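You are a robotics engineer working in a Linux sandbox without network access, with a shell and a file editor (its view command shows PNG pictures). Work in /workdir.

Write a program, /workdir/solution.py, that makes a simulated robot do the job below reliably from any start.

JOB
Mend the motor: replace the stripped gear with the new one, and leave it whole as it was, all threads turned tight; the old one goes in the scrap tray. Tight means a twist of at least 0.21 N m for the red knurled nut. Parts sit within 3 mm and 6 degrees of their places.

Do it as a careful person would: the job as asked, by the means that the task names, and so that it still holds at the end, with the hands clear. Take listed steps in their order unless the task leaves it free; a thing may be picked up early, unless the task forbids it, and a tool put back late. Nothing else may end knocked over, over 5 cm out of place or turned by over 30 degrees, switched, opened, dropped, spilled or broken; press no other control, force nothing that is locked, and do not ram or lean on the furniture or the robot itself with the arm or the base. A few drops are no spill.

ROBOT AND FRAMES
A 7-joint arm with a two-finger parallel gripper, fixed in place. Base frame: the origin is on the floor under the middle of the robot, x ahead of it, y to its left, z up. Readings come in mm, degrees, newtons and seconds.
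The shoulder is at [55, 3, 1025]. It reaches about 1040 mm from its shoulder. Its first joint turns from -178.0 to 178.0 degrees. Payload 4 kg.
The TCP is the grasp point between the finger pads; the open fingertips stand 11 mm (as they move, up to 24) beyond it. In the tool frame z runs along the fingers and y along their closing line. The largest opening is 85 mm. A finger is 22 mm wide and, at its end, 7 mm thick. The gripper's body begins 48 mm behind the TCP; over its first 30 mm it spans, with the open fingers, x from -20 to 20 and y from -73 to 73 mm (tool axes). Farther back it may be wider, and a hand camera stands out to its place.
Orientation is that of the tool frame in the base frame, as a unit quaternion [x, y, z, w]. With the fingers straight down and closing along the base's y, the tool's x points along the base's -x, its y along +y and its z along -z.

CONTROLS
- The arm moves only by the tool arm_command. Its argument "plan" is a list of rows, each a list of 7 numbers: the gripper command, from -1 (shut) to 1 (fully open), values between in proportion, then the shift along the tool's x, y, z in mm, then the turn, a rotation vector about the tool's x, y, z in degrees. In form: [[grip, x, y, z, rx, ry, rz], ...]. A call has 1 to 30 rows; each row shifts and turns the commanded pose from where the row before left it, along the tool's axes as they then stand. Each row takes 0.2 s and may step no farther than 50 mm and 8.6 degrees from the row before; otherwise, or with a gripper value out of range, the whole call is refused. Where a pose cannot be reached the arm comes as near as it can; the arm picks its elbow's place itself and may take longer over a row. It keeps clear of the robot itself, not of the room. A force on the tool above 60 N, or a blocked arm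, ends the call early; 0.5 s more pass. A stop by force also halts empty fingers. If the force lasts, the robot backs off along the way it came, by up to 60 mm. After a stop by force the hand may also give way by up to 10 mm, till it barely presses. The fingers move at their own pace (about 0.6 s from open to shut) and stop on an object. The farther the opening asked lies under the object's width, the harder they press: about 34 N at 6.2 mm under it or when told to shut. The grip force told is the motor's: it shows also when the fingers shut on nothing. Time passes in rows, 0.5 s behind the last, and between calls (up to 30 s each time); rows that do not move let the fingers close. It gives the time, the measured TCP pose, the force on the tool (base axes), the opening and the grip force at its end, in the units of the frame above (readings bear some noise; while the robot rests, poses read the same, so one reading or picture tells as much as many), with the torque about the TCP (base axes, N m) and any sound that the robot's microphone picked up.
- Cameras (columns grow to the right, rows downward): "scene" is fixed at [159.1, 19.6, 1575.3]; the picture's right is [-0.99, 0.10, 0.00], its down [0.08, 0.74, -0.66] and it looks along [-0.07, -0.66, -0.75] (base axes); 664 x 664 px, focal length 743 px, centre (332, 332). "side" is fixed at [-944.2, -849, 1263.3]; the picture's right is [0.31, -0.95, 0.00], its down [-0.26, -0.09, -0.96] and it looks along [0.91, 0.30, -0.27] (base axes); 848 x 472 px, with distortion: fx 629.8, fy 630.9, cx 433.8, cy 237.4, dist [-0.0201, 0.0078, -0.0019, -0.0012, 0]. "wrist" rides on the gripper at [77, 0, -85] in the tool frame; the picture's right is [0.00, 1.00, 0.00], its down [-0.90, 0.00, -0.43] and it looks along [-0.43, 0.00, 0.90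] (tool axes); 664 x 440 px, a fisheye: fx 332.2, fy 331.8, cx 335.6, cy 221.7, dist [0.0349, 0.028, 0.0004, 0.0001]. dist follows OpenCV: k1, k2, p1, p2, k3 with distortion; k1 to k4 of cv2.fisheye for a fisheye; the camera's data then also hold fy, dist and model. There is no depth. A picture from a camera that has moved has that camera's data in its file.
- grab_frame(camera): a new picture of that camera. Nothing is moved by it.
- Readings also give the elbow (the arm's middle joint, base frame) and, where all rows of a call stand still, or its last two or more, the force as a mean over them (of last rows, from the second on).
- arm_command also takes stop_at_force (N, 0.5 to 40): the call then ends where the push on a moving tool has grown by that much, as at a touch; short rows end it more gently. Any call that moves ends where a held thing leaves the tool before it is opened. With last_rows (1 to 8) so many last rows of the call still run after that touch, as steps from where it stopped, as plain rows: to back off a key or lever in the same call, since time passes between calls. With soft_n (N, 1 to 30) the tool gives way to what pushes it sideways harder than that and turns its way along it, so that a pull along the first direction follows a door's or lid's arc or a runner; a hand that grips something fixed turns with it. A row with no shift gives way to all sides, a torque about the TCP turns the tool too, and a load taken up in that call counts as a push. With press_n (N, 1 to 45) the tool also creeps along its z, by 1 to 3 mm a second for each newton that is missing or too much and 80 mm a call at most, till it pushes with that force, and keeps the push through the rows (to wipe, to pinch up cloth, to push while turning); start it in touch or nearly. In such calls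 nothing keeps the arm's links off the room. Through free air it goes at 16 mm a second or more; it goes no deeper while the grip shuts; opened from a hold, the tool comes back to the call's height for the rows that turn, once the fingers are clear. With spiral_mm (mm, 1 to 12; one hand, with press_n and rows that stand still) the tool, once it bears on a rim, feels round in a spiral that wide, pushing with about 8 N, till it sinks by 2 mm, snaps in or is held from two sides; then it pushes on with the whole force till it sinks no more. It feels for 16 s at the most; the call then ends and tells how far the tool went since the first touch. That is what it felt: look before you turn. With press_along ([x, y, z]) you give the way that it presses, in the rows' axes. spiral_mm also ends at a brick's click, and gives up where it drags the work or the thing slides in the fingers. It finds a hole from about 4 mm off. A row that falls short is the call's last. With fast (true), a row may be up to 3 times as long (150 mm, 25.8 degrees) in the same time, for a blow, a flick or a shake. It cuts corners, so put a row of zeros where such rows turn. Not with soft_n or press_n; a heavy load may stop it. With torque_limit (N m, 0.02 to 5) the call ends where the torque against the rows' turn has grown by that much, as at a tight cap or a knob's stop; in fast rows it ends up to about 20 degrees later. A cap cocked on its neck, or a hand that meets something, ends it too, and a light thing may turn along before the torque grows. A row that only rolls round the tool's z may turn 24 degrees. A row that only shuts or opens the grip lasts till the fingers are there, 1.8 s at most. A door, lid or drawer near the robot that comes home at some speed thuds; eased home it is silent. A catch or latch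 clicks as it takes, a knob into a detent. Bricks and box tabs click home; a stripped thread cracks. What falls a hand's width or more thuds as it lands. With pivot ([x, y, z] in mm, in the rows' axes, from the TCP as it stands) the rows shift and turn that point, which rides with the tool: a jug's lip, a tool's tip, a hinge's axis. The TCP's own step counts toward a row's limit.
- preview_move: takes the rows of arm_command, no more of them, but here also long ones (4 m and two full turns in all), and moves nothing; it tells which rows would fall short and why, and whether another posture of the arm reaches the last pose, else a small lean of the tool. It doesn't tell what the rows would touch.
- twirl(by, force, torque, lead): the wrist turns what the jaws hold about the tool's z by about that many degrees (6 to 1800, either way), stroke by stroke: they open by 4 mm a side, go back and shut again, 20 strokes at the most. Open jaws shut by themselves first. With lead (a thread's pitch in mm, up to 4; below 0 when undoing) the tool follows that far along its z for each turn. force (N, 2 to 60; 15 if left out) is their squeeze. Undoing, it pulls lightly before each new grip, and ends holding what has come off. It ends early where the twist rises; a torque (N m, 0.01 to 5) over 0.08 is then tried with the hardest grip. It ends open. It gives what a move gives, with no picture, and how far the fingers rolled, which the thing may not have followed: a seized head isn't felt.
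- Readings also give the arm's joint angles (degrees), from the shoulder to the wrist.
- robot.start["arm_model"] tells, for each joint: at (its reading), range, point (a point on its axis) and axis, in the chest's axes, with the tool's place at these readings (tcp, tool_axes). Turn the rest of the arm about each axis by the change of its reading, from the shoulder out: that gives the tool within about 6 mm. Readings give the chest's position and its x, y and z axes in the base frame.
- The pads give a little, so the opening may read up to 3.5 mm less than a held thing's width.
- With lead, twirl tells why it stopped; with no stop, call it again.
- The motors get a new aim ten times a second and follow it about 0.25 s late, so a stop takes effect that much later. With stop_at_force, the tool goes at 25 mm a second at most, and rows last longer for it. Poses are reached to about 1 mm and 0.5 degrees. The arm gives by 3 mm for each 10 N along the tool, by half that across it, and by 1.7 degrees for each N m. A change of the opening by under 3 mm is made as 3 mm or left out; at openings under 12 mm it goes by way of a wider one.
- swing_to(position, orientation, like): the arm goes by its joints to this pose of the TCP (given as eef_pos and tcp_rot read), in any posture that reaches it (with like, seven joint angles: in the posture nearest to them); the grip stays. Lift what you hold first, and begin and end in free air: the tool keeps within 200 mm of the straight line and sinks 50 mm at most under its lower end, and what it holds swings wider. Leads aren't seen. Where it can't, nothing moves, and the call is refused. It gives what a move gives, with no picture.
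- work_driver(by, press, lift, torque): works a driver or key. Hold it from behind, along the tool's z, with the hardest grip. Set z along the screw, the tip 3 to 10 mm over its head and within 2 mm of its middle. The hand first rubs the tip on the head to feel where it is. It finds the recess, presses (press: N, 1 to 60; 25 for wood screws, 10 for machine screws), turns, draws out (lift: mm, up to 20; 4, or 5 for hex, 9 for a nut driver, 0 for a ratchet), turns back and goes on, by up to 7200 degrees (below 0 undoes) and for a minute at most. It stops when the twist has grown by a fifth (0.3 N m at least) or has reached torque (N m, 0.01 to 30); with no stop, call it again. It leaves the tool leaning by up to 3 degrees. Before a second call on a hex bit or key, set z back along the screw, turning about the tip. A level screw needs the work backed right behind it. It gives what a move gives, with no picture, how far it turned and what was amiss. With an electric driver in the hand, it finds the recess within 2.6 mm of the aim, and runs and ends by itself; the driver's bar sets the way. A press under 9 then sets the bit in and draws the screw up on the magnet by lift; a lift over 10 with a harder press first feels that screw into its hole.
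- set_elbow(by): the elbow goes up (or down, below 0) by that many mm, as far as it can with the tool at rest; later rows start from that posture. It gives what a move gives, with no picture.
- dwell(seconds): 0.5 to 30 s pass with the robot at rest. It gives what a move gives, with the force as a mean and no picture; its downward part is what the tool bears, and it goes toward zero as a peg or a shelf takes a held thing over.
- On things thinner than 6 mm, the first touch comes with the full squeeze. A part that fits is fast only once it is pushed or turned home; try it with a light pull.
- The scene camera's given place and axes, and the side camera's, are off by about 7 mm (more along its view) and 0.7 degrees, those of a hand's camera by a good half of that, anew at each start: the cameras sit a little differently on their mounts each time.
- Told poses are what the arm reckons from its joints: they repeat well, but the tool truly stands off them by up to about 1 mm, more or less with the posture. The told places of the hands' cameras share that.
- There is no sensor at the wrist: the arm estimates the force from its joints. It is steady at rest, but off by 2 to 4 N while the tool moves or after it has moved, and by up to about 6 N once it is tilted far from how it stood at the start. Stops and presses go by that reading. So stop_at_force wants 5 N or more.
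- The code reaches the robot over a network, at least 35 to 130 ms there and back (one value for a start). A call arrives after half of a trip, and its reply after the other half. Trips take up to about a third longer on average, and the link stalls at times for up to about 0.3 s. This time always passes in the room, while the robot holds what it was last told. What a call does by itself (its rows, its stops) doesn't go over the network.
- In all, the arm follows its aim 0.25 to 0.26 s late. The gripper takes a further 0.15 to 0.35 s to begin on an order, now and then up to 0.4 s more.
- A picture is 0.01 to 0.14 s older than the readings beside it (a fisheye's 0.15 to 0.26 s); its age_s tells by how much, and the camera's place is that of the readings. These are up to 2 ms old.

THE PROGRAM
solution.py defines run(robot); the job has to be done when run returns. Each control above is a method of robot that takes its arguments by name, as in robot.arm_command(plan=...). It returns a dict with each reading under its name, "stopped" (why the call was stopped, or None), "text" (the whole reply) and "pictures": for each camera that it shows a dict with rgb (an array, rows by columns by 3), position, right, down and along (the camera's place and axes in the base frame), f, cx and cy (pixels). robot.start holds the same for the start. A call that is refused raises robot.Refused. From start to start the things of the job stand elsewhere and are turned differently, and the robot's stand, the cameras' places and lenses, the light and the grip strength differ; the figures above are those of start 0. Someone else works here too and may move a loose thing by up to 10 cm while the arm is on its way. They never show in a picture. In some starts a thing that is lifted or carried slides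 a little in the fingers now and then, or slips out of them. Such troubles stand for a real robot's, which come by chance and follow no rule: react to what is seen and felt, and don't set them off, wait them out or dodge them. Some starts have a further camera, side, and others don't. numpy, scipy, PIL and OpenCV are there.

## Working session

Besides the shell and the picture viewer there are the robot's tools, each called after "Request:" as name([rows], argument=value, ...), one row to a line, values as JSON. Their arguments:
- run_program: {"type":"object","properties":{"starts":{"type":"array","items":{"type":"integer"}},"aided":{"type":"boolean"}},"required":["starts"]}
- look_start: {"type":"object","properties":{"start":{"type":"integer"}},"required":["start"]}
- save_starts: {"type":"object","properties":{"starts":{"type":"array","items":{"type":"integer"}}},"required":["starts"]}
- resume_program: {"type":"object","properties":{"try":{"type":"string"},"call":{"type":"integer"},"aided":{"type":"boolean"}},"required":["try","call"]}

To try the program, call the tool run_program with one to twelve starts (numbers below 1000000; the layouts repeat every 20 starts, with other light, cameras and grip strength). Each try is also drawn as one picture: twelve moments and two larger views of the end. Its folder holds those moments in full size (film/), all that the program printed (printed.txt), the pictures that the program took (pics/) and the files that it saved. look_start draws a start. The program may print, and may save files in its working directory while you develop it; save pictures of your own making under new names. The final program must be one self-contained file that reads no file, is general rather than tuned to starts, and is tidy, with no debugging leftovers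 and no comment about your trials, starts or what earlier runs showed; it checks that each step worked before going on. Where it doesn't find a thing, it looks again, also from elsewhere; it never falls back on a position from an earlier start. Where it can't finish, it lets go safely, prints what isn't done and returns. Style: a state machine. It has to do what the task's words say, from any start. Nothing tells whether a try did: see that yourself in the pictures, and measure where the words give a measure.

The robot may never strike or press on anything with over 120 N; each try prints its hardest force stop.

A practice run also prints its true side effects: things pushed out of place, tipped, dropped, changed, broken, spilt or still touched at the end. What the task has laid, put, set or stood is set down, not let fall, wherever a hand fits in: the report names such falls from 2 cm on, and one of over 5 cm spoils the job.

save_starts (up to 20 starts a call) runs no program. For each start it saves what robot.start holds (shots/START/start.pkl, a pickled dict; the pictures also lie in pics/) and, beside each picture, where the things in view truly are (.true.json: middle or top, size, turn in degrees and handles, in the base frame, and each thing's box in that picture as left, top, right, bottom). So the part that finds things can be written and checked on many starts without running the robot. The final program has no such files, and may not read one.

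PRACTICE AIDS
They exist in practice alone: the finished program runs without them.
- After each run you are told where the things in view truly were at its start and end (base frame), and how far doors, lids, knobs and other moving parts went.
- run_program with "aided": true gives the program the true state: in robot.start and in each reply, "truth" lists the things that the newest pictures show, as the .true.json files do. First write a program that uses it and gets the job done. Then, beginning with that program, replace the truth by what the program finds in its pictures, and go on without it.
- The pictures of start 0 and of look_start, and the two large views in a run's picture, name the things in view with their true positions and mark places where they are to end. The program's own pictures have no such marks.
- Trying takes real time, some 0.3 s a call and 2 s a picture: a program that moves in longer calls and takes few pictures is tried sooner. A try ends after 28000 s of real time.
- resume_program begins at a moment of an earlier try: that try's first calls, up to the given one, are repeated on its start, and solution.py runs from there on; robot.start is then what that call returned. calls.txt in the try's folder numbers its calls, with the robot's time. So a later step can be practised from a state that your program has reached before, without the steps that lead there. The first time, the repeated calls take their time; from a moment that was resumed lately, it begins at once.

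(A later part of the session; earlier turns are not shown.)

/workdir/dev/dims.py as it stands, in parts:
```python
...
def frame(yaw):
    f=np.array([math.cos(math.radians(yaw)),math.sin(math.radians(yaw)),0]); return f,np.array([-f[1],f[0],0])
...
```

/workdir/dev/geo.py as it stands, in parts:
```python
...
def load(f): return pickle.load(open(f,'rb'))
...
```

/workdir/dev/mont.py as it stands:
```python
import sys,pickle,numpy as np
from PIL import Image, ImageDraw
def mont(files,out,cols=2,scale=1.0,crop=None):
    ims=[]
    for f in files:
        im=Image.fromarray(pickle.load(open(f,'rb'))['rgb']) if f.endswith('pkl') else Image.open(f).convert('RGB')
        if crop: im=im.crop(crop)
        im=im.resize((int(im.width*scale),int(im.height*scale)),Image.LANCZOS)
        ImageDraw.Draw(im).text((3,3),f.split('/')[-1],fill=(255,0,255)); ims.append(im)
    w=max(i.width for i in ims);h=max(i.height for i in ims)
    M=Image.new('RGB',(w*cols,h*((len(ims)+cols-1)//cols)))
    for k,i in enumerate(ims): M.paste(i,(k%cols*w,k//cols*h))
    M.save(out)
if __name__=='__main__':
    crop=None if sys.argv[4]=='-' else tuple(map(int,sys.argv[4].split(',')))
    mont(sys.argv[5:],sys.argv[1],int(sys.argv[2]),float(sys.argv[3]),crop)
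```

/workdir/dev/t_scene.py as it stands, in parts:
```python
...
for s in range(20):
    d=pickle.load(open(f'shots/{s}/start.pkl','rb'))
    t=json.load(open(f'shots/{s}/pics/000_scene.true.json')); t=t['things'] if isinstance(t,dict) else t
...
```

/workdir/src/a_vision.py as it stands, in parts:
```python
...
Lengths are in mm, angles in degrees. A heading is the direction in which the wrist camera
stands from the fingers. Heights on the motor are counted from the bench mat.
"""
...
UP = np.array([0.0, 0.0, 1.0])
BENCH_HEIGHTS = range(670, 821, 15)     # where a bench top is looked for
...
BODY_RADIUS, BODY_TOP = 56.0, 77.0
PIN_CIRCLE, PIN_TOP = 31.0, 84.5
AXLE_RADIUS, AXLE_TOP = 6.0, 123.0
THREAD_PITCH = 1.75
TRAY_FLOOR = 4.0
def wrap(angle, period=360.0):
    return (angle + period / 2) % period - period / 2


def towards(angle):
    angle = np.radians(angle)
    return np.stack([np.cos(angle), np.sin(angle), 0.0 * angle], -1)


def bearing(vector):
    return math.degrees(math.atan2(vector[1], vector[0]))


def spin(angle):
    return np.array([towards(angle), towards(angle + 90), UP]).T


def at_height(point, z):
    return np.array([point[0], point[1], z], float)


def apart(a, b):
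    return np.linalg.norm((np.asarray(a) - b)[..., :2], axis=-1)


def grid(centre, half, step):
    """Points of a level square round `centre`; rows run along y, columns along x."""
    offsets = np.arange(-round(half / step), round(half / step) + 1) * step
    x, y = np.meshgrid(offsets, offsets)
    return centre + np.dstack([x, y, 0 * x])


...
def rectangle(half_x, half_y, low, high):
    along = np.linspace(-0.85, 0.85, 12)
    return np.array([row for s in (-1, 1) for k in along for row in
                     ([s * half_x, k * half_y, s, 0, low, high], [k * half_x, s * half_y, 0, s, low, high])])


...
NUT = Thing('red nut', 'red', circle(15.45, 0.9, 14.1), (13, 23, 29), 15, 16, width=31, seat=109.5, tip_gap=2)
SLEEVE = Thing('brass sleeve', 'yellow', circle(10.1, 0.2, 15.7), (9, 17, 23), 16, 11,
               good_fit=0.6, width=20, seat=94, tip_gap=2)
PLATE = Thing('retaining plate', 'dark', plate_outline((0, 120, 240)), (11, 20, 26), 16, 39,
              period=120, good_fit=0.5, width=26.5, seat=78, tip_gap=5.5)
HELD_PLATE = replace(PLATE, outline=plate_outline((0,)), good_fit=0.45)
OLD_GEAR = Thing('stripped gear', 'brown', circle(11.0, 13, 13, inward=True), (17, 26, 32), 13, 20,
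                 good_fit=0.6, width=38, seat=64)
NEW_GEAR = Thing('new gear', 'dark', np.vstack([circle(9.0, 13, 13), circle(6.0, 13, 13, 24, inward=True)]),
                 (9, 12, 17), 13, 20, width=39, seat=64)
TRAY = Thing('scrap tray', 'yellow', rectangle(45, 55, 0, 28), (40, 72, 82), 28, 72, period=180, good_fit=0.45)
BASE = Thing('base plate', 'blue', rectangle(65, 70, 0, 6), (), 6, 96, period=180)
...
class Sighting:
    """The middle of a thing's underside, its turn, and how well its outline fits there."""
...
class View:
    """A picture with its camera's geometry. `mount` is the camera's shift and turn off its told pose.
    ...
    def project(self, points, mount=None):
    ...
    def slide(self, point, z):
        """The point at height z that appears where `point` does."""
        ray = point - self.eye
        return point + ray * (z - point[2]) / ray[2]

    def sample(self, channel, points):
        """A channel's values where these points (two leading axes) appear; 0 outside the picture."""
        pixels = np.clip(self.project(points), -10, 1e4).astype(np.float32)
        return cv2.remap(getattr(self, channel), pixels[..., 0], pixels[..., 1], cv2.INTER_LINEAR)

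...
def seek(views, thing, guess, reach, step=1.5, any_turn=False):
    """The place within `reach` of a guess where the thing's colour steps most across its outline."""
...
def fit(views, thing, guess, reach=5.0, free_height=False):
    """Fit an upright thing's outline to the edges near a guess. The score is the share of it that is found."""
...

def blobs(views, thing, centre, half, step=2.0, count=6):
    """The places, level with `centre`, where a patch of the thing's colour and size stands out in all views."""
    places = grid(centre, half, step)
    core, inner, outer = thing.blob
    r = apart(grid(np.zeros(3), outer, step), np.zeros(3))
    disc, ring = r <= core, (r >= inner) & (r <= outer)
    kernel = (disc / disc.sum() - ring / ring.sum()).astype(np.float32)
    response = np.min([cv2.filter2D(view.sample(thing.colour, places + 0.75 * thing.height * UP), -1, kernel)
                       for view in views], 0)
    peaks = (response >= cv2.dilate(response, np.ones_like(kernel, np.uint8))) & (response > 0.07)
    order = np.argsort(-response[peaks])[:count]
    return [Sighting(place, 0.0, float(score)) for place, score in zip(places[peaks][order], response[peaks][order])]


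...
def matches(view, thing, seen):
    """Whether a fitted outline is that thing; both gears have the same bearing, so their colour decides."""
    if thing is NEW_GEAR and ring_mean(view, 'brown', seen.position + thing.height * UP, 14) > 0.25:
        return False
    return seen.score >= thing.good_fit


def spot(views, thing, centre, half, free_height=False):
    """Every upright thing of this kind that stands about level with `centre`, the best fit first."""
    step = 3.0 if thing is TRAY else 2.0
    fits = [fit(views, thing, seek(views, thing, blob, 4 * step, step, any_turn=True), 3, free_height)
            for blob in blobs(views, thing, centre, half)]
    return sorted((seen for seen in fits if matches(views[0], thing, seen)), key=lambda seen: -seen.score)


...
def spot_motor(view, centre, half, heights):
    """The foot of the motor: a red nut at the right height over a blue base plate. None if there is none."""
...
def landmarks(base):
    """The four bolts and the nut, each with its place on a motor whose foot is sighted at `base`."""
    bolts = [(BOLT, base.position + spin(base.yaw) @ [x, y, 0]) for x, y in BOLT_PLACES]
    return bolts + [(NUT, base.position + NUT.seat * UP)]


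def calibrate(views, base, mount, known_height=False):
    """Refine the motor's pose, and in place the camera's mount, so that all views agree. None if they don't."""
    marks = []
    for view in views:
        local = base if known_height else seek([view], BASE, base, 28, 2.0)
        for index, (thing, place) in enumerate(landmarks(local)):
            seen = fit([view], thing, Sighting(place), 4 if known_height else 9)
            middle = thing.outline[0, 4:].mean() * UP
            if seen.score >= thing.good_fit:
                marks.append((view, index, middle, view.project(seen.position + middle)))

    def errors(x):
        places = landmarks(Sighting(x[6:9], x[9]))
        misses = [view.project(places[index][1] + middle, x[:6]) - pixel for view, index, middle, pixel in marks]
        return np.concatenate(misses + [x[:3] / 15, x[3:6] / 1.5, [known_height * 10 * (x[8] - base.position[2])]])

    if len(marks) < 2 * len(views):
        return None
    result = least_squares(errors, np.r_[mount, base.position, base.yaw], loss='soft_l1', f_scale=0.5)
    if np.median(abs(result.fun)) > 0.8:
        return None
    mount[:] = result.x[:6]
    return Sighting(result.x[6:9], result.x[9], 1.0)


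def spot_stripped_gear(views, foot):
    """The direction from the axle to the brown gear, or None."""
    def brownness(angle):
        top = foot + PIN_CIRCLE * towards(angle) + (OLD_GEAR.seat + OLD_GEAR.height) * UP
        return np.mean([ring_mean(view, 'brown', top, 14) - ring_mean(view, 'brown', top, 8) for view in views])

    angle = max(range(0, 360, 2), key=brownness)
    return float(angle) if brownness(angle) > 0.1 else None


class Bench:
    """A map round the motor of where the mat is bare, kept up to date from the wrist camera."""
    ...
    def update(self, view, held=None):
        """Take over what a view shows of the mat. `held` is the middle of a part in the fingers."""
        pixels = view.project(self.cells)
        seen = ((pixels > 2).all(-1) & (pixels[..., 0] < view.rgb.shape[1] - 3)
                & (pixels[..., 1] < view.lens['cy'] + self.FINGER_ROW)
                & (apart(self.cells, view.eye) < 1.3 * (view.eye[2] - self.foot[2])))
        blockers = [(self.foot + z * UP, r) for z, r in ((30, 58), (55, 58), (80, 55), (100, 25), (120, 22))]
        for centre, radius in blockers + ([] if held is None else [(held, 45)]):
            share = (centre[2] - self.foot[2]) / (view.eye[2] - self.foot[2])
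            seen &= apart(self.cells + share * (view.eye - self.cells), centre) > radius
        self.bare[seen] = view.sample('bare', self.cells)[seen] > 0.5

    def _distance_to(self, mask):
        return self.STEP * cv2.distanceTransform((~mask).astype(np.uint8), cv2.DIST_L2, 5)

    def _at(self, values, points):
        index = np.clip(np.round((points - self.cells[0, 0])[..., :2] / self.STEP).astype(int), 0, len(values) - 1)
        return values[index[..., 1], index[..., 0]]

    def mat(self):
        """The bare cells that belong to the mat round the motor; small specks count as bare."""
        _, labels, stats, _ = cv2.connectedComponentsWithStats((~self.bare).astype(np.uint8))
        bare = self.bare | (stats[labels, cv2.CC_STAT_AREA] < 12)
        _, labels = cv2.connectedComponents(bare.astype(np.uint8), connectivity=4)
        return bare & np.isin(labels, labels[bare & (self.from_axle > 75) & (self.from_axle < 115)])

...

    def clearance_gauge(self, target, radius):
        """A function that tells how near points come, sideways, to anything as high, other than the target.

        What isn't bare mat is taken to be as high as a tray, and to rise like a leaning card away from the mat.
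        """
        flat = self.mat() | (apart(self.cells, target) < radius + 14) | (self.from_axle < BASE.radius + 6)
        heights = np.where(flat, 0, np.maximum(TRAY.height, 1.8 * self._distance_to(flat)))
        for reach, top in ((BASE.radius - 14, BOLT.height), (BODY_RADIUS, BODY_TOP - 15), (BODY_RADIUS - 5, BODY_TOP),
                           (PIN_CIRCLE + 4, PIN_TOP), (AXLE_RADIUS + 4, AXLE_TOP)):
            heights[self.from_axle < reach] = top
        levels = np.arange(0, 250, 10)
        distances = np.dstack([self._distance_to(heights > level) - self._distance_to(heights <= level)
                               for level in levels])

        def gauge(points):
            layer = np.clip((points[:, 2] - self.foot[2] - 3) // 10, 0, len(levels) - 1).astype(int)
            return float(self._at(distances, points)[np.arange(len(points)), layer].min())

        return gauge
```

```bash
cd /workdir; cat > dev/t_cal.py <<'E'
import sys; sys.path.insert(0,'src')
from a_vision import *
import pickle, json, time
from PIL import Image
np.set_printoptions(suppress=True,precision=2,linewidth=200)
def tr(p,n): return [t for t in p['truth'] if t['name']==n][0]
NAMES={NUT:'red knurled nut',SLEEVE:'brass axle sleeve',PLATE:'black retaining plate',NEW_GEAR:'new gear',OLD_GEAR:'stripped gear',TRAY:'scrap tray'}
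def truth(p,part):
    t=tr(p,NAMES[part])
    if part is TRAY: return Sighting(np.array(t['top'],float)-4*UP,t['yaw'])
    c=np.array(t['centre'],float)-UP*part.height/2; yaw=0
    if part is PLATE: yaw=t['yaw']+270; c+=7.9*towards(t['yaw']+90)
    return Sighting(c,yaw)
if __name__=='__main__':
  tiles=[]
  for run in ('006_start0','006_start3','006_start8','006_start14'):
    L=lambda n: pickle.load(open(f'runs/{run}/{n}.pkl','rb'))
    mount=np.zeros(6); V={n:View(L(n),mount) for n in 's0 s1 s2 s3 s4'.split()}
    c=truth(L('s1'),NUT).position; c[2]=742; t0=time.time()
    b=spot_motor(V['s0'],c+[20,20,0],120,BENCH_HEIGHTS); print(run,b.position-c,b.yaw)
    b=calibrate([V['s0'],V['s4']],b,mount); print('  ',b.position-c,round(b.yaw,2),mount)
    b=calibrate(list(V.values()),b,mount); print('  ',b.position-c,round(b.yaw,2),mount)
    b.position[2]=742
    b=calibrate(list(V.values()),b,mount,True); print('  ',b.position-c,round(b.yaw,2),mount,time.time()-t0)
    np.save(f'/tmp/cal2_{run}.npy',np.r_[mount,b.position,b.yaw])
    a=spot_stripped_gear([V['s1'],V['s2'],V['s0']],b.position); g=fit([V['s1']],OLD_GEAR,Sighting(b.position+31*towards(a)+64*UP))
    print('   gear dir',a,bearing(g.position-b.position),apart(g.position,b.position),g.score)
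    B=Bench(b.position)
    for n in 's0 s4 s3 s2 s1'.split(): B.update(V[n])
    m=B.mat(); im=np.dstack([B.bare*120+m*135]*3).astype(np.uint8)
    tiles.append(np.vstack([cv2.resize(im,(450,450),interpolation=cv2.INTER_NEAREST),cv2.resize(np.clip(V['s0'].sample('rgb',B.cells)*160,0,255).astype(np.uint8),(450,450))]))
    for n in V:
        for part in (NEW_GEAR,TRAY):
            t0=time.time(); S=spot([V[n]],part,b.position,350); t=truth(L('s0'),part) if any(x['name']==NAMES[part] for x in L('s0')['truth']) else truth(L('s4'),part)
            print('     ',n,part.name,[((s.position-t.position)[:2],round(wrap(s.yaw-t.yaw,180)),round(s.score,2)) for s in S],round(time.time()-t0,1),end='')
        print()
  Image.fromarray(np.hstack(tiles)).save('/tmp/m1.png')
E
python dev/t_cal.py
```

```text
006_start0 [ 2. -1.  3.] -45.0
   [-0.3  -0.19  1.04] -45.11 [-1.74 -4.62 -1.92 -0.32  0.01  0.05]
   [-0.51  0.03  2.62] -45.18 [-1.78 -3.75 -2.86 -0.28  0.02  0.06]
   [-0.5  -0.05  0.  ] -45.21 [-1.59 -5.06 -0.46 -0.31 -0.02  0.06] 1.299633502960205
   gear dir 136.0 134.635605703926 31.459564415976114 0.8888888888888888
      s0 new gear [(array([-0.83, -0.5 ]), 0, 0.98)] 0.0      s0 scrap tray [(array([0.41, 0.23]), -90, 0.98)] 0.2
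      s1 new gear [(array([-0.98,  0.04]), 0, 1.0)] 0.0      s1 scrap tray [] 0.1
      s2 new gear [(array([-1.12, -0.28]), 0, 1.0)] 0.0      s2 scrap tray [(array([ 0.96, -1.54]), -90, 0.5)] 0.1
      s3 new gear [(array([-0.28, -0.2 ]), 0, 1.0)] 0.1      s3 scrap tray [] 0.1
      s4 new gear [(array([-0.02, -0.64]), 0, 1.0)] 0.1      s4 scrap tray [] 0.1
006_start3 [ 1.25 -3.1  18.  ] 45.0
   [-1.33  0.92 20.8 ] 45.05 [ 0.56 -1.17 -0.55  0.41  0.   -0.01]Traceback (most recent call last):
  File "/workdir/dev/t_cal.py", line 22, in <module>
    b=calibrate(list(V.values()),b,mount); print('  ',b.position-c,round(b.yaw,2),mount)
                                                      ^^^^^^^^^^
AttributeError: 'NoneType' object has no attribute 'position'
```

View /tmp/m1.png

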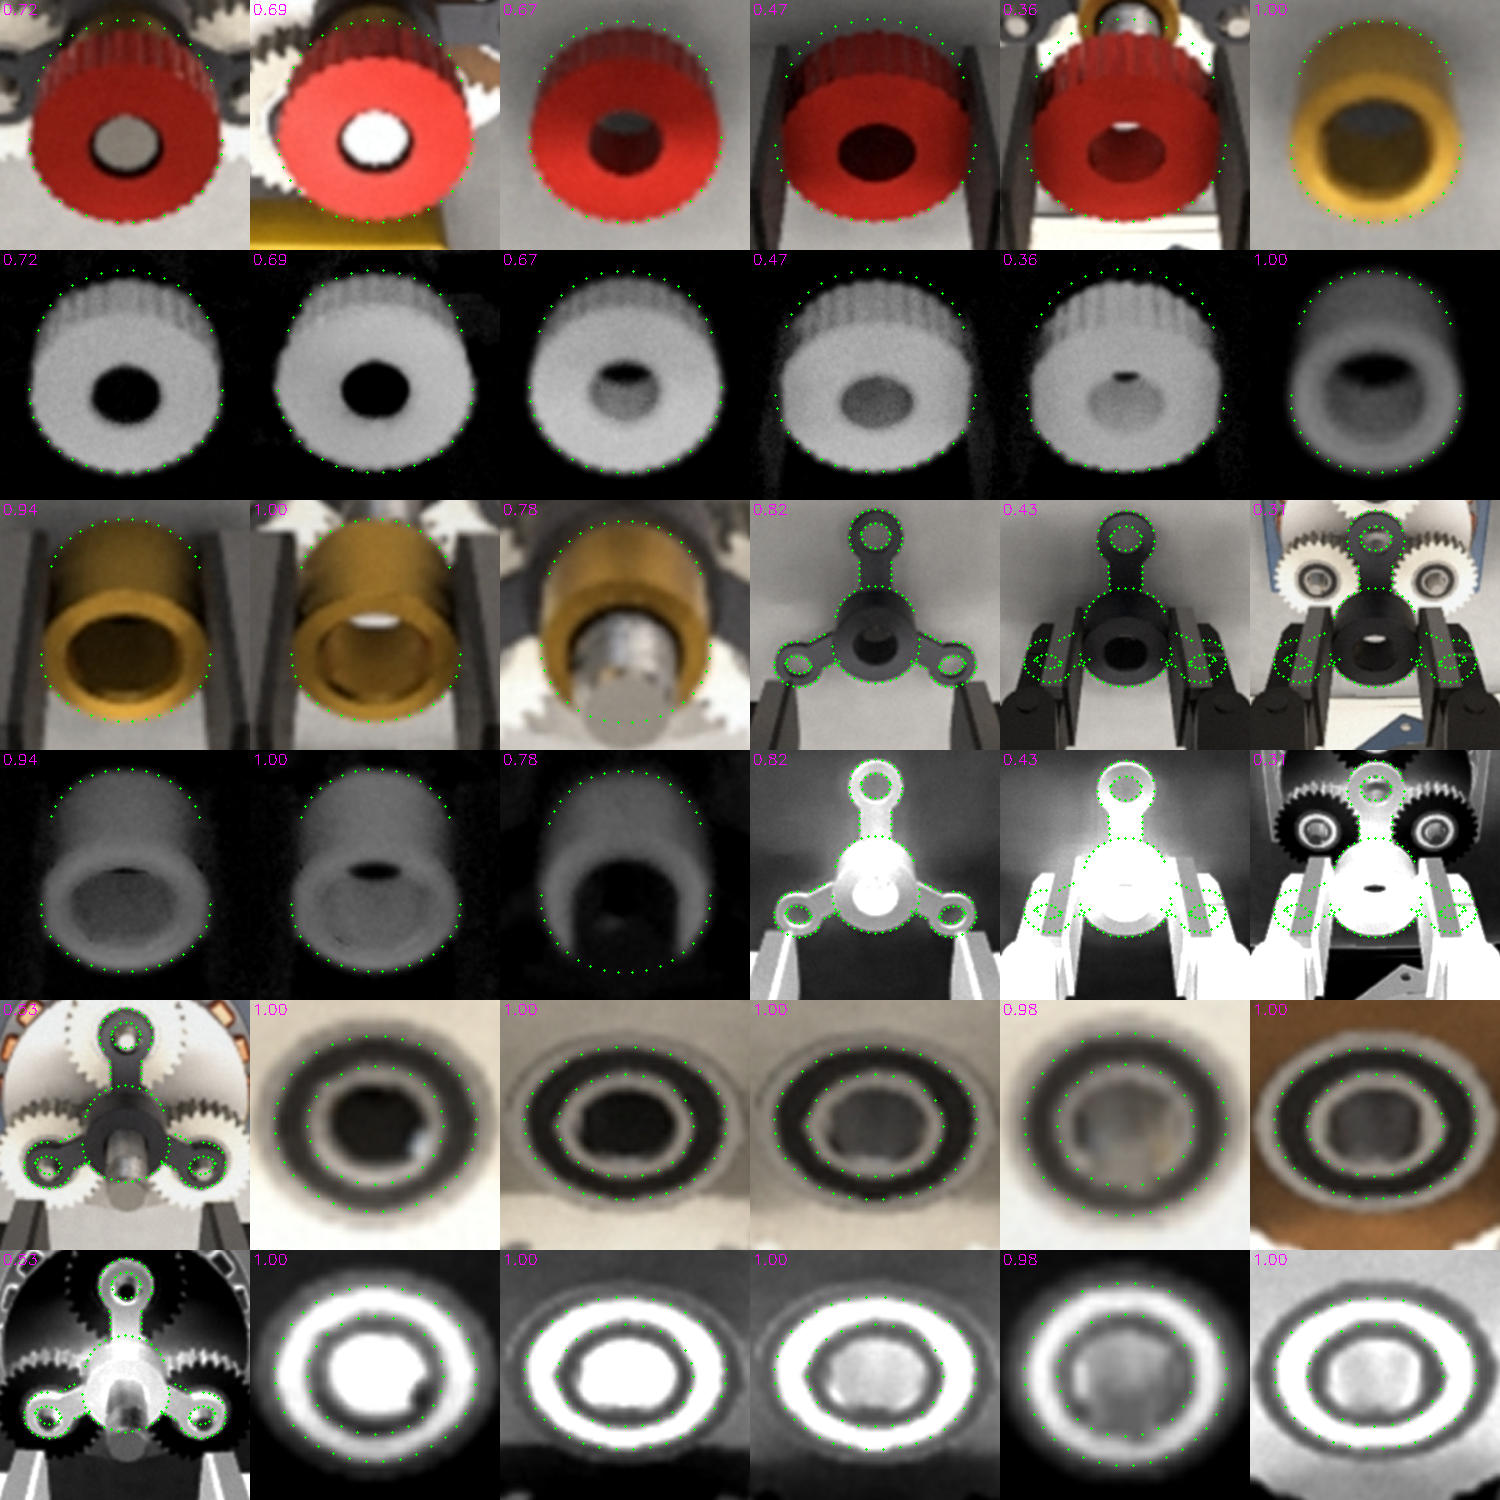

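```bash
cd /workdir; python - <<'E'
s=open('src/a_vision.py').read()
i=s.index('def calibrate'); j=s.index('def spot_stripped_gear')
s=s[:i]+'''def adjust(views, base, mount, rough, known_height):
    """The motor's pose and camera's mount that fit the landmarks best. The score counts those that agree."""
    marks = []
    for view in views:
        local = seek([view], BASE, base, 28, 2.0) if rough else base
        for index, (thing, place) in enumerate(landmarks(local)):
            seen = fit([view], thing, Sighting(place), 12 if rough else 4)
            middle = thing.outline[0, 4:].mean() * UP
            if seen.score >= thing.good_fit:
                marks.append((view, index, middle, view.project(seen.position + middle)))

    def errors(x):
        places = landmarks(Sighting(x[6:9], x[9]))
        misses = [view.project(places[index][1] + middle, x[:6]) - pixel for view, index, middle, pixel in marks]
        return np.concatenate(misses + [x[:3] / 15, x[3:6] / 1.5, [known_height * 10 * (x[8] - base.position[2])]])

    result = least_squares(errors, np.r_[mount, base.position, base.yaw], loss='soft_l1', f_scale=0.5)
    agreeing = (np.linalg.norm(result.fun[:2 * len(marks)].reshape(-1, 2), axis=1) < 1.2).sum()
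    return Sighting(result.x[6:9], result.x[9], agreeing), result.x[:6]


def calibrate(views, base, mount, known_height=False):
    """Refine the motor's pose, and in place the camera's mount, so that all views agree. None if they don't."""
    if not known_height:    # the base plate is so nearly square that either quarter turn may be the right one
        base, mount[:] = max((adjust(views, replace(base, yaw=base.yaw + turn), mount, True, False)
                              for turn in (0, 90)), key=lambda result: result[0].score)
    base, mount[:] = adjust(views, base, mount, False, known_height)
    return base if base.score >= 2 * len(views) + 2 else None


'''+s[j:]
s=s.replace("rectangle(45, 55, 0, 28)","rectangle(55, 45, 0, 28)")
open('src/a_vision.py','w').write(s)
E
sed -i 's/round(b.yaw,2),mount/round(b.yaw,2),b.score,mount/' dev/t_cal.py; python dev/t_cal.py
```

```text
006_start0 [ 2. -1.  3.] -45.0
   [-0.29 -0.21  1.11] -45.11 8 [-1.72 -4.89 -2.01 -0.37  0.01  0.04]
   [-0.51  0.04  2.64] -45.17 20 [-1.8  -3.71 -2.89 -0.28  0.03  0.05]
   [-0.5  -0.06  0.  ] -45.21 18 [-1.58 -5.07 -0.45 -0.31 -0.02  0.06] 2.018533229827881
   gear dir 136.0 134.63619057020466 31.463904793456987 0.8888888888888888
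      s0 new gear [(array([-0.86, -0.47]), 0, 0.98)] 0.0      s0 scrap tray [(array([0.42, 0.22]), 0, 0.98)] 0.2
      s1 new gear [(array([-0.99,  0.05]), 0, 1.0)] 0.0      s1 scrap tray [] 0.1
      s2 new gear [(array([-1.13, -0.28]), 0, 1.0)] 0.0      s2 scrap tray [(array([ 0.99, -1.69]), 0, 0.5)] 0.1
      s3 new gear [(array([-0.25, -0.21]), 0, 1.0)] 0.1      s3 scrap tray [] 0.1
      s4 new gear [(array([-0.01, -0.64]), 0, 1.0)] 0.1      s4 scrap tray [] 0.1
006_start3 [ 1.25 -3.1  18.  ] 45.0
   [ 0.14 -0.81 -7.45] 135.02 8 [ 1.53 -2.21 -1.02  0.44 -0.12 -0.1 ]
   [-0.07 -0.42 -7.14] 135.16 21 [ 1.21 -1.44 -1.11  0.54 -0.06 -0.18]
   [-0.02 -0.49 -0.  ] 135.23 18 [ 1.5   1.71 -7.7   0.55 -0.12 -0.27] 1.8180594444274902
   gear dir 136.0 135.0660397201291 31.484549998518574 0.8888888888888888
      s0 new gear [] 0.0      s0 scrap tray [(array([ 0.64, -1.54]), 0, 1.0)] 0.2
      s1 new gear [(array([ 0.58, -0.09]), 0, 1.0)] 0.0      s1 scrap tray [] 0.2
      s2 new gear [] 0.0      s2 scrap tray [(array([ 0.99, -2.51]), 0, 0.52)] 0.1
      s3 new gear [(array([ 0.84, -0.87]), 0, 0.97)] 0.1      s3 scrap tray [] 0.1
      s4 new gear [(array([ 1.24, -1.11]), 0, 0.98)] 0.1      s4 scrap tray [(array([-1.67, -2.18]), 0, 0.46)] 0.2
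006_start8 [-1. -1.  3.] 0.0
   [0.42 0.53 6.09] 0.12 8 [ 1.56  1.76  0.83 -0.05 -0.08 -0.08]
   [0.36 0.49 6.53] -0.02 20 [ 2.05  2.54  0.88  0.05 -0.16  0.06]
   [0.43 0.49 0.  ] -0.02 17 [ 2.19 -0.01  6.89  0.11 -0.19  0.04] 2.5994863510131836
   gear dir 180.0 179.8210196783655 31.41527642480646 0.8333333333333334
      s0 new gear [(array([-0.79,  1.22]), 0, 0.98)] 0.0      s0 scrap tray [] 0.2
      s1 new gear [(array([-0.82,  1.73]), 0, 1.0)] 0.0      s1 scrap tray [(array([-1.11, -1.54]), 0, 0.5)] 0.1
      s2 new gear [] 0.0      s2 scrap tray [(array([ 0.35, -3.59]), 0, 0.75)] 0.1
      s3 new gear [(array([0.21, 1.5 ]), 0, 1.0)] 0.1      s3 scrap tray [(array([ 0.45, -1.87]), 1, 0.69)] 0.1
      s4 new gear [(array([0.25, 1.23]), 0, 1.0)] 0.1      s4 scrap tray [(array([-0.08, -1.3 ]), -1, 0.46)] 0.1
006_start14 [2. 2. 3.] -45.0
   [ 1.72 -0.47  4.37] -45.22 8 [-1.15 -1.67 -0.78 -0.47 -0.15 -0.04]
   [ 1.42 -0.24  5.96] -45.18 20 [-1.    0.03 -1.46 -0.29 -0.17 -0.11]
   [ 1.58 -0.28  0.  ] -45.11 16 [-1.48 -2.56  4.05 -0.28 -0.08 -0.13] 2.0700278282165527
   gear dir 134.0 135.77292301693416 31.512053991765953 0.8888888888888888
      s0 new gear [] 0.0      s0 scrap tray [(array([ 1.64, -3.52]), 0, 0.46)] 0.2
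      s1 new gear [(array([ 1.38, -0.59]), 0, 1.0)] 0.0      s1 scrap tray [(array([1.39, 1.85]), 0, 0.48)] 0.2
      s2 new gear [(array([ 1.22, -1.29]), 0, 1.0)] 0.0      s2 scrap tray [(array([-2.65, -3.67]), 0, 0.75)] 0.1
      s3 new gear [] 0.0      s3 scrap tray [(array([-0.8 , -3.06]), 0, 0.48)] 0.1
      s4 new gear [] 0.0      s4 scrap tray [(array([-1.14, -2.42]), 1, 0.46)] 0.1
```

View /tmp/m1.png

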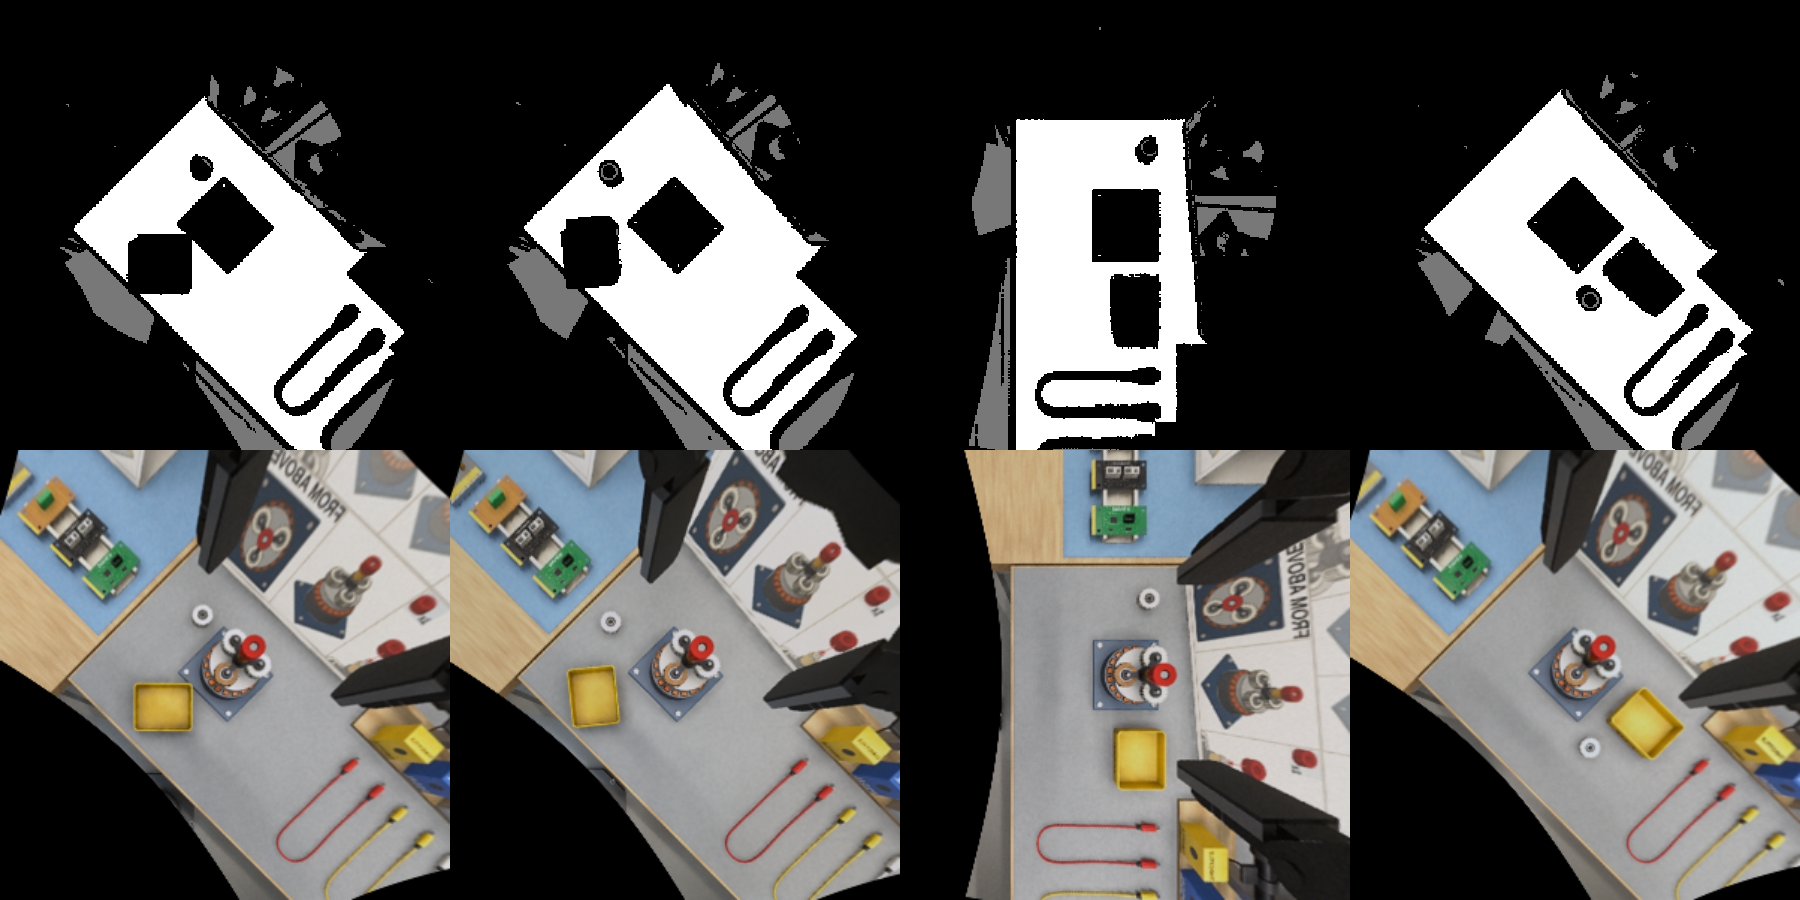

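```bash
cd /workdir; cat > /tmp/d.py <<'E'
import sys; sys.path.insert(0,'dev')
from t_cal import *
D=[]
for run in ('006_start3','006_start8','006_start14','006_start0'):
    x=np.load(f'/tmp/cal2_{run}.npy'); L=lambda n: pickle.load(open(f'runs/{run}/{n}.pkl','rb'))
    t=truth(L('s0'),TRAY)
    for n in 's0 s2 s4 tray'.split():
        try: D.append((View(L(n),x[:6]),t))
        except Exception: pass
for a,b,lo,hi in ((55,45,0,28),(55,45,4,28),(55,45,8,28),(55,45,12,28),(55,45,16,28),(55,45,28,28),(54.5,44.5,4,28),(54.5,44.5,8,28),(55,45,8,27)):
    q=replace(TRAY,outline=rectangle(a,b,lo,hi)); print(a,b,lo,hi,np.array([fit([v],q,t).score for v,t in D]))
for s in range(0,20,4):
    d=pickle.load(open(f'shots/{s}/start.pkl','rb')); print(d['chest position'],d['arm_model']['point'][:2],[k for k in d])
E
python /tmp/d.py; python dev/mont.py /tmp/m1.png 2 2 330,80,664,330 runs/006_start14/s1.pkl runs/006_start8/s1.pkl
```

```text
55 45 0 28 [1.   0.5  0.44 0.85 0.46 0.73 0.48 0.71 0.5  0.73 0.44 0.71 0.98 0.5  0.44 0.9 ]
55 45 4 28 [1.   0.6  0.6  0.9  0.42 0.73 0.62 0.71 0.6  0.75 0.48 0.71 0.98 0.5  0.42 0.9 ]
55 45 8 28 [1.   0.71 0.73 0.9  0.73 0.85 0.9  0.71 0.58 0.81 0.75 0.75 0.98 0.96 0.75 0.9 ]
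55 45 12 28 [1.   0.85 0.58 0.9  0.81 0.77 0.81 0.83 0.77 0.77 0.9  0.83 0.98 0.83 0.81 0.9 ]
55 45 16 28 [1.   0.88 0.58 0.9  0.83 0.79 0.85 0.94 0.79 0.77 0.81 0.96 0.96 0.79 0.56 0.9 ]
55 45 28 28 [1.   0.62 0.52 0.9  0.54 0.73 0.83 0.96 0.38 0.75 0.92 0.9  0.96 0.75 0.52 0.85]
54.5 44.5 4 28 [0.79 0.85 0.73 0.88 0.71 0.75 0.96 0.83 0.6  0.73 0.77 0.9  0.67 0.96 0.69 0.83]
54.5 44.5 8 28 [0.77 0.88 0.75 0.88 0.88 0.81 0.96 0.96 0.77 0.85 0.92 0.92 0.65 0.96 0.88 0.81]
55 45 8 27 [1.   0.9  0.75 0.9  0.85 0.81 0.92 0.88 0.71 0.88 0.85 0.9  0.96 0.98 0.85 0.88]
[0.1, -0.1, 1025.1] [[60.0, 0.0, -128.4], [55.4, 2.8, 0.0]] ['stopped', 'text', 'time_s', 'eef_pos', 'tcp_rot', 'ft_force', 'wrist_torque', 'width', 'gripper_force', 'joint angles', 'elbow', 'chest position', 'chest axes', 'pictures', 'arm_model']
[0.1, -0.0, 1024.7] [[60.0, 0.0, -128.4], [55.3, -2.7, 0.0]] ['stopped', 'text', 'time_s', 'eef_pos', 'tcp_rot', 'ft_force', 'wrist_torque', 'width', 'gripper_force', 'joint angles', 'elbow', 'chest position', 'chest axes', 'pictures', 'arm_model']
[-0.1, -0.0, 1024.8] [[60.0, 0.0, -128.4], [59.5, -5.4, 0.0]] ['stopped', 'text', 'time_s', 'eef_pos', 'tcp_rot', 'ft_force', 'wrist_torque', 'width', 'gripper_force', 'joint angles', 'elbow', 'chest position', 'chest axes', 'pictures', 'arm_model']
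[-0.1, 0.2, 1024.8] [[60.0, 0.0, -128.4], [55.9, -3.4, 0.0]] ['stopped', 'text', 'time_s', 'eef_pos', 'tcp_rot', 'ft_force', 'wrist_torque', 'width', 'gripper_force', 'joint angles', 'elbow', 'chest position', 'chest axes', 'pictures', 'arm_model']
[0.1, 0.1, 1024.7] [[60.0, 0.0, -128.4], [55.3, -2.5, 0.0]] ['stopped', 'text', 'time_s', 'eef_pos', 'tcp_rot', 'ft_force', 'wrist_torque', 'width', 'gripper_force', 'joint angles', 'elbow', 'chest position', 'chest axes', 'pictures', 'arm_model']
```

View /tmp/m1.png

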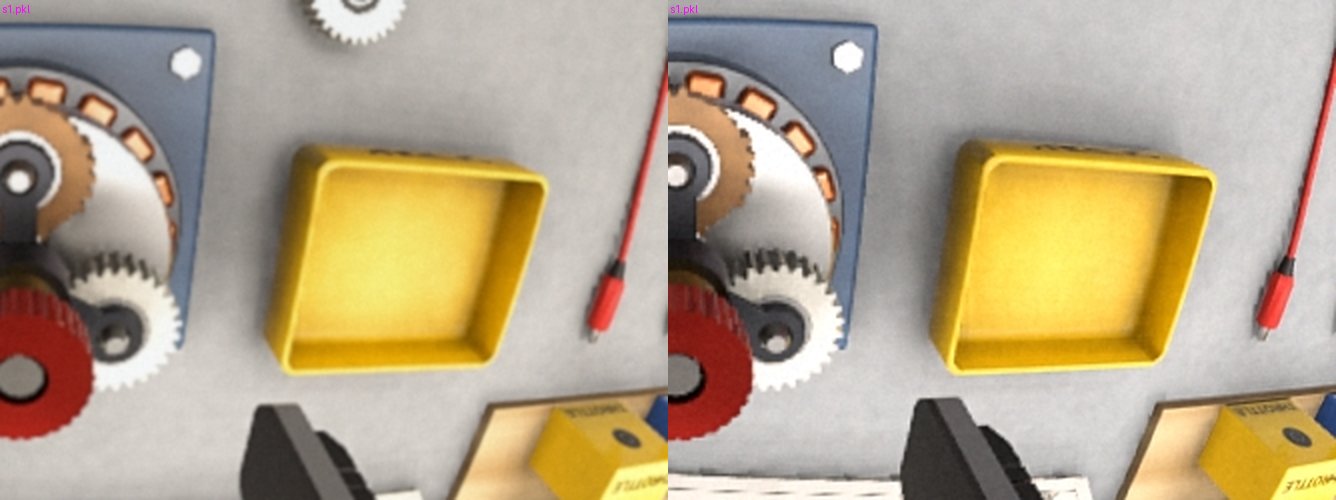

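```bash
cd /workdir; python - <<'E'
s=open('src/a_vision.py').read()
s=s.replace("rectangle(55, 45, 0, 28), (40, 72, 82), 28, 72, period=180, good_fit=0.45)","rectangle(45, 55, 8, 27), (40, 72, 82), 28, 72, period=180, good_fit=0.55)")
s=s.replace("def blobs(views, thing, centre, half, step=2.0, count=6):","def blobs(views, thing, centre, half, step=2.0, count=12, allowed=None):")
s=s.replace("""    order = np.argsort(-response""","""    if allowed is not None:
        peaks &= allowed(places)
    order = np.argsort(-response""")
s=s.replace("def spot(views, thing, centre, half, free_height=False):","def spot(views, thing, centre, half, allowed=None, free_height=False):")
s=s.replace("for blob in blobs(views, thing, centre, half)]","for blob in blobs(views, thing, centre, half, allowed=allowed)]")
s=s.replace("""    if not known_height:    # the base plate is so nearly square that either quarter turn may be the right one
        base, mount[:] = max((adjust(views, replace(base, yaw=base.yaw + turn), mount, True, False)
                              for turn in (0, 90)), key=lambda result: result[0].score)
""","""    turns = (0,) if known_height else (0, 90)   # the base plate is so nearly square that either may be right
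    base, mount[:] = max((adjust(views, replace(base, yaw=base.yaw + turn), mount, True, known_height)
                          for turn in turns), key=lambda result: result[0].score)
""")
s=s.replace('''    def clearance_gauge(''','''    def near_mat(self, points):
        return self._at(self._distance_to(self.mat()), points) < 70

    def clearance_gauge(''')
open('src/a_vision.py','w').write(s)
E
cat > src/b_arm.py <<'E'


# ---------------------------------------------------------------- the arm

class Trouble(Exception):
    """A step didn't work as it should."""


def attitude(heading, lean=0.0):
    """The tool's axes with the fingers down, or leaning out towards the heading."""
    return spin(heading) @ np.diag([1.0, -1.0, -1.0]) @ Rotation.from_euler('y', lean, degrees=True).as_matrix()


def fingertip(opening):
    """How far the fingertips stand beyond the TCP; they swing on links."""
    return math.sqrt(57.15 ** 2 - (opening / 2 - 4.9) ** 2) - 32.65


def hand_points(opening):
    """Points on the hull of the hand, its camera and the wrist, in the tool frame."""
    half, tip = opening / 2, fingertip(opening)
    layers = [(11, half + 8, tip), (14, half + 18, tip - 25), (20, min(half + 36, 73), tip - 45), (20, 73, -78)]
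    points = [[i * x, j * y, z] for x, y, z in layers for i in (-1, 0, 1) for j in (-1, -0.75, 0.75, 1)]
    points += [[x, y, -66] for x in (60, 80, 100) for y in (-20, 0, 20)]
    for radius, z in ((40, -78), (42, -110), (47, -140), (47, -175), (47, -210)):
        points += list(radius * towards(np.arange(0, 360, 30.0)) + z * UP)
    return np.array(points, float)


class Arm:
    """Moves in absolute terms. Rows add up on the commanded pose, so that pose (the aim) is kept here too."""
    WRIST_REACH, WRIST_TO_TCP = 712.0, 309.5
    ROLL_LIMIT = 170.0

    def __init__(self, robot):
        self.robot = robot
        self.shoulder = np.array(robot.start['chest position']) + [*robot.start['arm_model']['point'][0][:2], 0]
        self.holding = None
        self.read(robot.start)
        self.opening = self.width
        self.aim_at_rest()

    def read(self, reply):
        self.position = np.array(reply['eef_pos'], float)
        self.axes = Rotation.from_quat(reply['tcp_rot']).as_matrix()
        self.width, self.last_joint = reply['width'], reply['joint angles'][6]
        return reply['stopped'] or ''

    def aim_at_rest(self):
        self.aim, self.aim_axes = self.position.copy(), self.axes.copy()

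    def azimuth(self, point):
        return bearing(point - self.shoulder)

    @property
    def heading(self):
        """The aimed heading, counted on through full turns as the wrist's last joint goes."""
        middle = self.azimuth(self.aim) + self.last_joint
        return middle + wrap(bearing(self.aim_axes[:, 1]) + 90 - middle)

    @property
    def lean(self):
        return math.degrees(math.asin(self.aim_axes[:, 2] @ towards(self.heading)))

    def reaches(self, position, heading=0.0, lean=0.0):
        wrist = position - self.WRIST_TO_TCP * attitude(heading, lean)[:, 2]
        return np.linalg.norm(wrist - self.shoulder) < self.WRIST_REACH and apart(position, self.shoulder) > 250

    def within_reach(self, position, heading, lean=0.0):
        """That position, or the first one on the way from there to the shoulder that the arm reaches."""
        inward = -towards(self.azimuth(position))
        return next((position + k * inward for k in range(0, 300, 5)
                     if self.reaches(position + k * inward, heading, lean)), position)

    def run(self, rows, **guard):
        """Run rows of shift and turn at the present opening. Tells whether the guard stopped them."""
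        grip = float(np.clip(self.opening / 42.5 - 1, -1, 1))
        for first in range(0, len(rows), 30):
            plan, start = [[grip, *map(float, row)] for row in rows[first:first + 30]], self.aim
            stopped = self.read(self.robot.arm_command(plan=plan, **guard))
            for row in plan:
                self.aim = self.aim + self.aim_axes @ row[1:4]
                self.aim_axes = self.aim_axes @ Rotation.from_rotvec(row[4:], degrees=True).as_matrix()
            touched = "row's line" in stopped and 'stop_at_force' in guard
            if touched:
                way = self.aim - start
                self.aim = start + way * ((self.position - start) @ way) / (way @ way)
            elif stopped:
                self.aim_at_rest()
            if self.holding and self.width < self.holding.width - 7:
                lost, self.holding = self.holding, None
                raise Trouble(f'the {lost.name} slipped out of the fingers')
            if touched or (stopped and 'torque_limit' in guard):
                return True
            if stopped:
                raise Trouble(stopped)
        return False

    def move(self, position, heading=None, lean=None, step=45.0, **guard):
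        """Go straight to a pose, turning the way that keeps the wrist within its range."""
        old_heading, old_lean = self.heading, self.lean
        if heading is None:
            heading = old_heading
        else:
            choices = [h for h in heading + 360.0 * np.arange(-3, 4)
                       if abs(h - self.azimuth(position)) < self.ROLL_LIMIT + 20]
            heading = min(choices, key=lambda h: abs(h - old_heading))
        lean = old_lean if lean is None else lean
        askew = Rotation.from_matrix(attitude(old_heading, old_lean).T @ self.aim_axes).as_rotvec(degrees=True)
        turn = math.hypot(heading - old_heading, lean - old_lean) + np.linalg.norm(askew)
        count = max(1, math.ceil(np.linalg.norm(position - self.aim) / step), math.ceil(turn / 8))
        rows, axes = [], self.aim_axes
        for share in np.arange(1, count + 1) / count:
            then = (attitude(old_heading + share * (heading - old_heading), old_lean + share * (lean - old_lean))
                    @ Rotation.from_rotvec((1 - share) * askew, degrees=True).as_matrix())
            rows.append([*axes.T @ (position - self.aim) / count,
                         *Rotation.from_matrix(axes.T @ then).as_rotvec(degrees=True)])
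            axes = then
        if self.run(rows, **guard):
            return True
        if np.linalg.norm(self.position - position) > 12:
            self.aim_at_rest()
            raise Trouble('the arm fell short of its aim')
        return False

    def rise(self, z, step=45.0):
        if self.aim[2] < z - 0.1:
            self.move(at_height(self.aim, z), step=step)

    def lower(self, z, force=8.0, step=3.0):
        """Go straight down until something is touched. Tells whether it was."""
        return self.move(at_height(self.aim, z), step=step, stop_at_force=force)

    def settle(self, position):
        """Take out what friction leaves between the aimed and the true position."""
        for _ in range(3):
            if abs(self.position - position).max() < 0.35:
                break
            self.aim = self.aim + 0.8 * (self.position - self.aim)
            self.move(position)

    def grip(self, opening):
        self.opening = opening
        self.run([[0] * 6])

    def release(self, opening):
        self.holding = None
        self.grip(opening)

    def roll(self, angle, rise=0.0, step=23.9, **guard):
        """Turn anticlockwise, seen from above, about the fingers."""
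        count = max(1, math.ceil(abs(angle) / step))
        return self.run([[0, 0, -rise / count, 0, 0, -angle / count]] * count, **guard)

    def tug(self):
        """Pull lightly on what is gripped. Tells whether it comes along; if not, the pull is taken back."""
        z = self.position[2]
        self.move(at_height(self.aim, z + 5), step=2.6)
        if self.position[2] > z + 2.5:
            return True
        self.move(at_height(self.aim, z))
        return False

    def tighten(self, torque):
        """Screw down what stands between the fingers. Tells whether the twist rose to that torque."""
        stopped = self.read(self.robot.twirl(by=720, force=15, torque=torque, lead=THREAD_PITCH))
        self.aim_at_rest()
        self.opening = self.width
        return 'torque' in stopped

    def photograph(self, camera):
        self.read(self.robot.dwell(seconds=0.5))
        return self.robot.grab_frame(camera=camera)['pictures'][camera]
E
cat > src/c_job.py <<'E'


# ---------------------------------------------------------------- the job

class Place(Enum):
    MOTOR = 'on the motor'
    MAT = 'on the mat'
    TRAY = 'in the scrap tray'
    ASTRAY = 'astray'


class State(Enum):
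    FIND_MOTOR = auto()
    CALIBRATE = auto()
    LOCATE = auto()
    GRASP = auto()
    UNSCREW = auto()
    PARK = auto()
    SCRAP = auto()
    FIT = auto()
    SCREW = auto()
    TIGHTEN = auto()
    RECOVER = auto()
    END = auto()


STEPS = ((NUT, Place.MAT), (SLEEVE, Place.MAT), (PLATE, Place.MAT), (OLD_GEAR, Place.TRAY),
         (NEW_GEAR, Place.MOTOR), (PLATE, Place.MOTOR), (SLEEVE, Place.MOTOR), (NUT, Place.MOTOR),
         (OLD_GEAR, Place.TRAY))

TRAVEL = 173.0          # TCP above the mat: a held part clears the axle
CLOSE_LOOK = 55.0       # TCP above a grasp for the last look
STROKE = 239.0          # of the wrist, per grip on the nut
TIGHT = 0.35            # N m: the 0.21 asked for, and a margin for the error of the arm's estimate
TRIES_PER_STEP = 10
# Corrections to try when a part doesn't go on: along the heading, across it, and of its turn.
NUDGES = ((0, 0, 0), (0, 0, 0), (1.5, 0, 2.5), (-1.5, 0, -2.5), (0, 1.5, 5), (0, -1.5, -5), (3, 0, 0), (-3, 0, 0))


@dataclass
class Grip:
    """How a part sits in the fingers: its underside's middle in the tool frame, and its turn from the heading."""
    offset: np.ndarray
    yaw: float = 0.0
    depth: float = 0.0      # how much higher its apparent size puts it
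    clear: bool = False     # whether a picture showed it well


class Mender:
    """The state machine. A step ends only when LOCATE sees its part where the step wants it."""

    def __init__(self, robot):
        self.robot, self.arm = robot, Arm(robot)
        self.mount = np.zeros(6)
        self.motor = self.bench = self.front = self.nut_touch = self.grip = None
        self.steps, self.tries, self.redone = list(STEPS), 0, False
        self.last = {}              # where each thing was last seen or put
        self.turn_to_go = 0.0       # of the nut, down to where it was tight
        self.nut_tight = False

    def run(self):
        state = State.FIND_MOTOR
        while state is not State.END:
            try:
                state = getattr(self, state.name.lower())()
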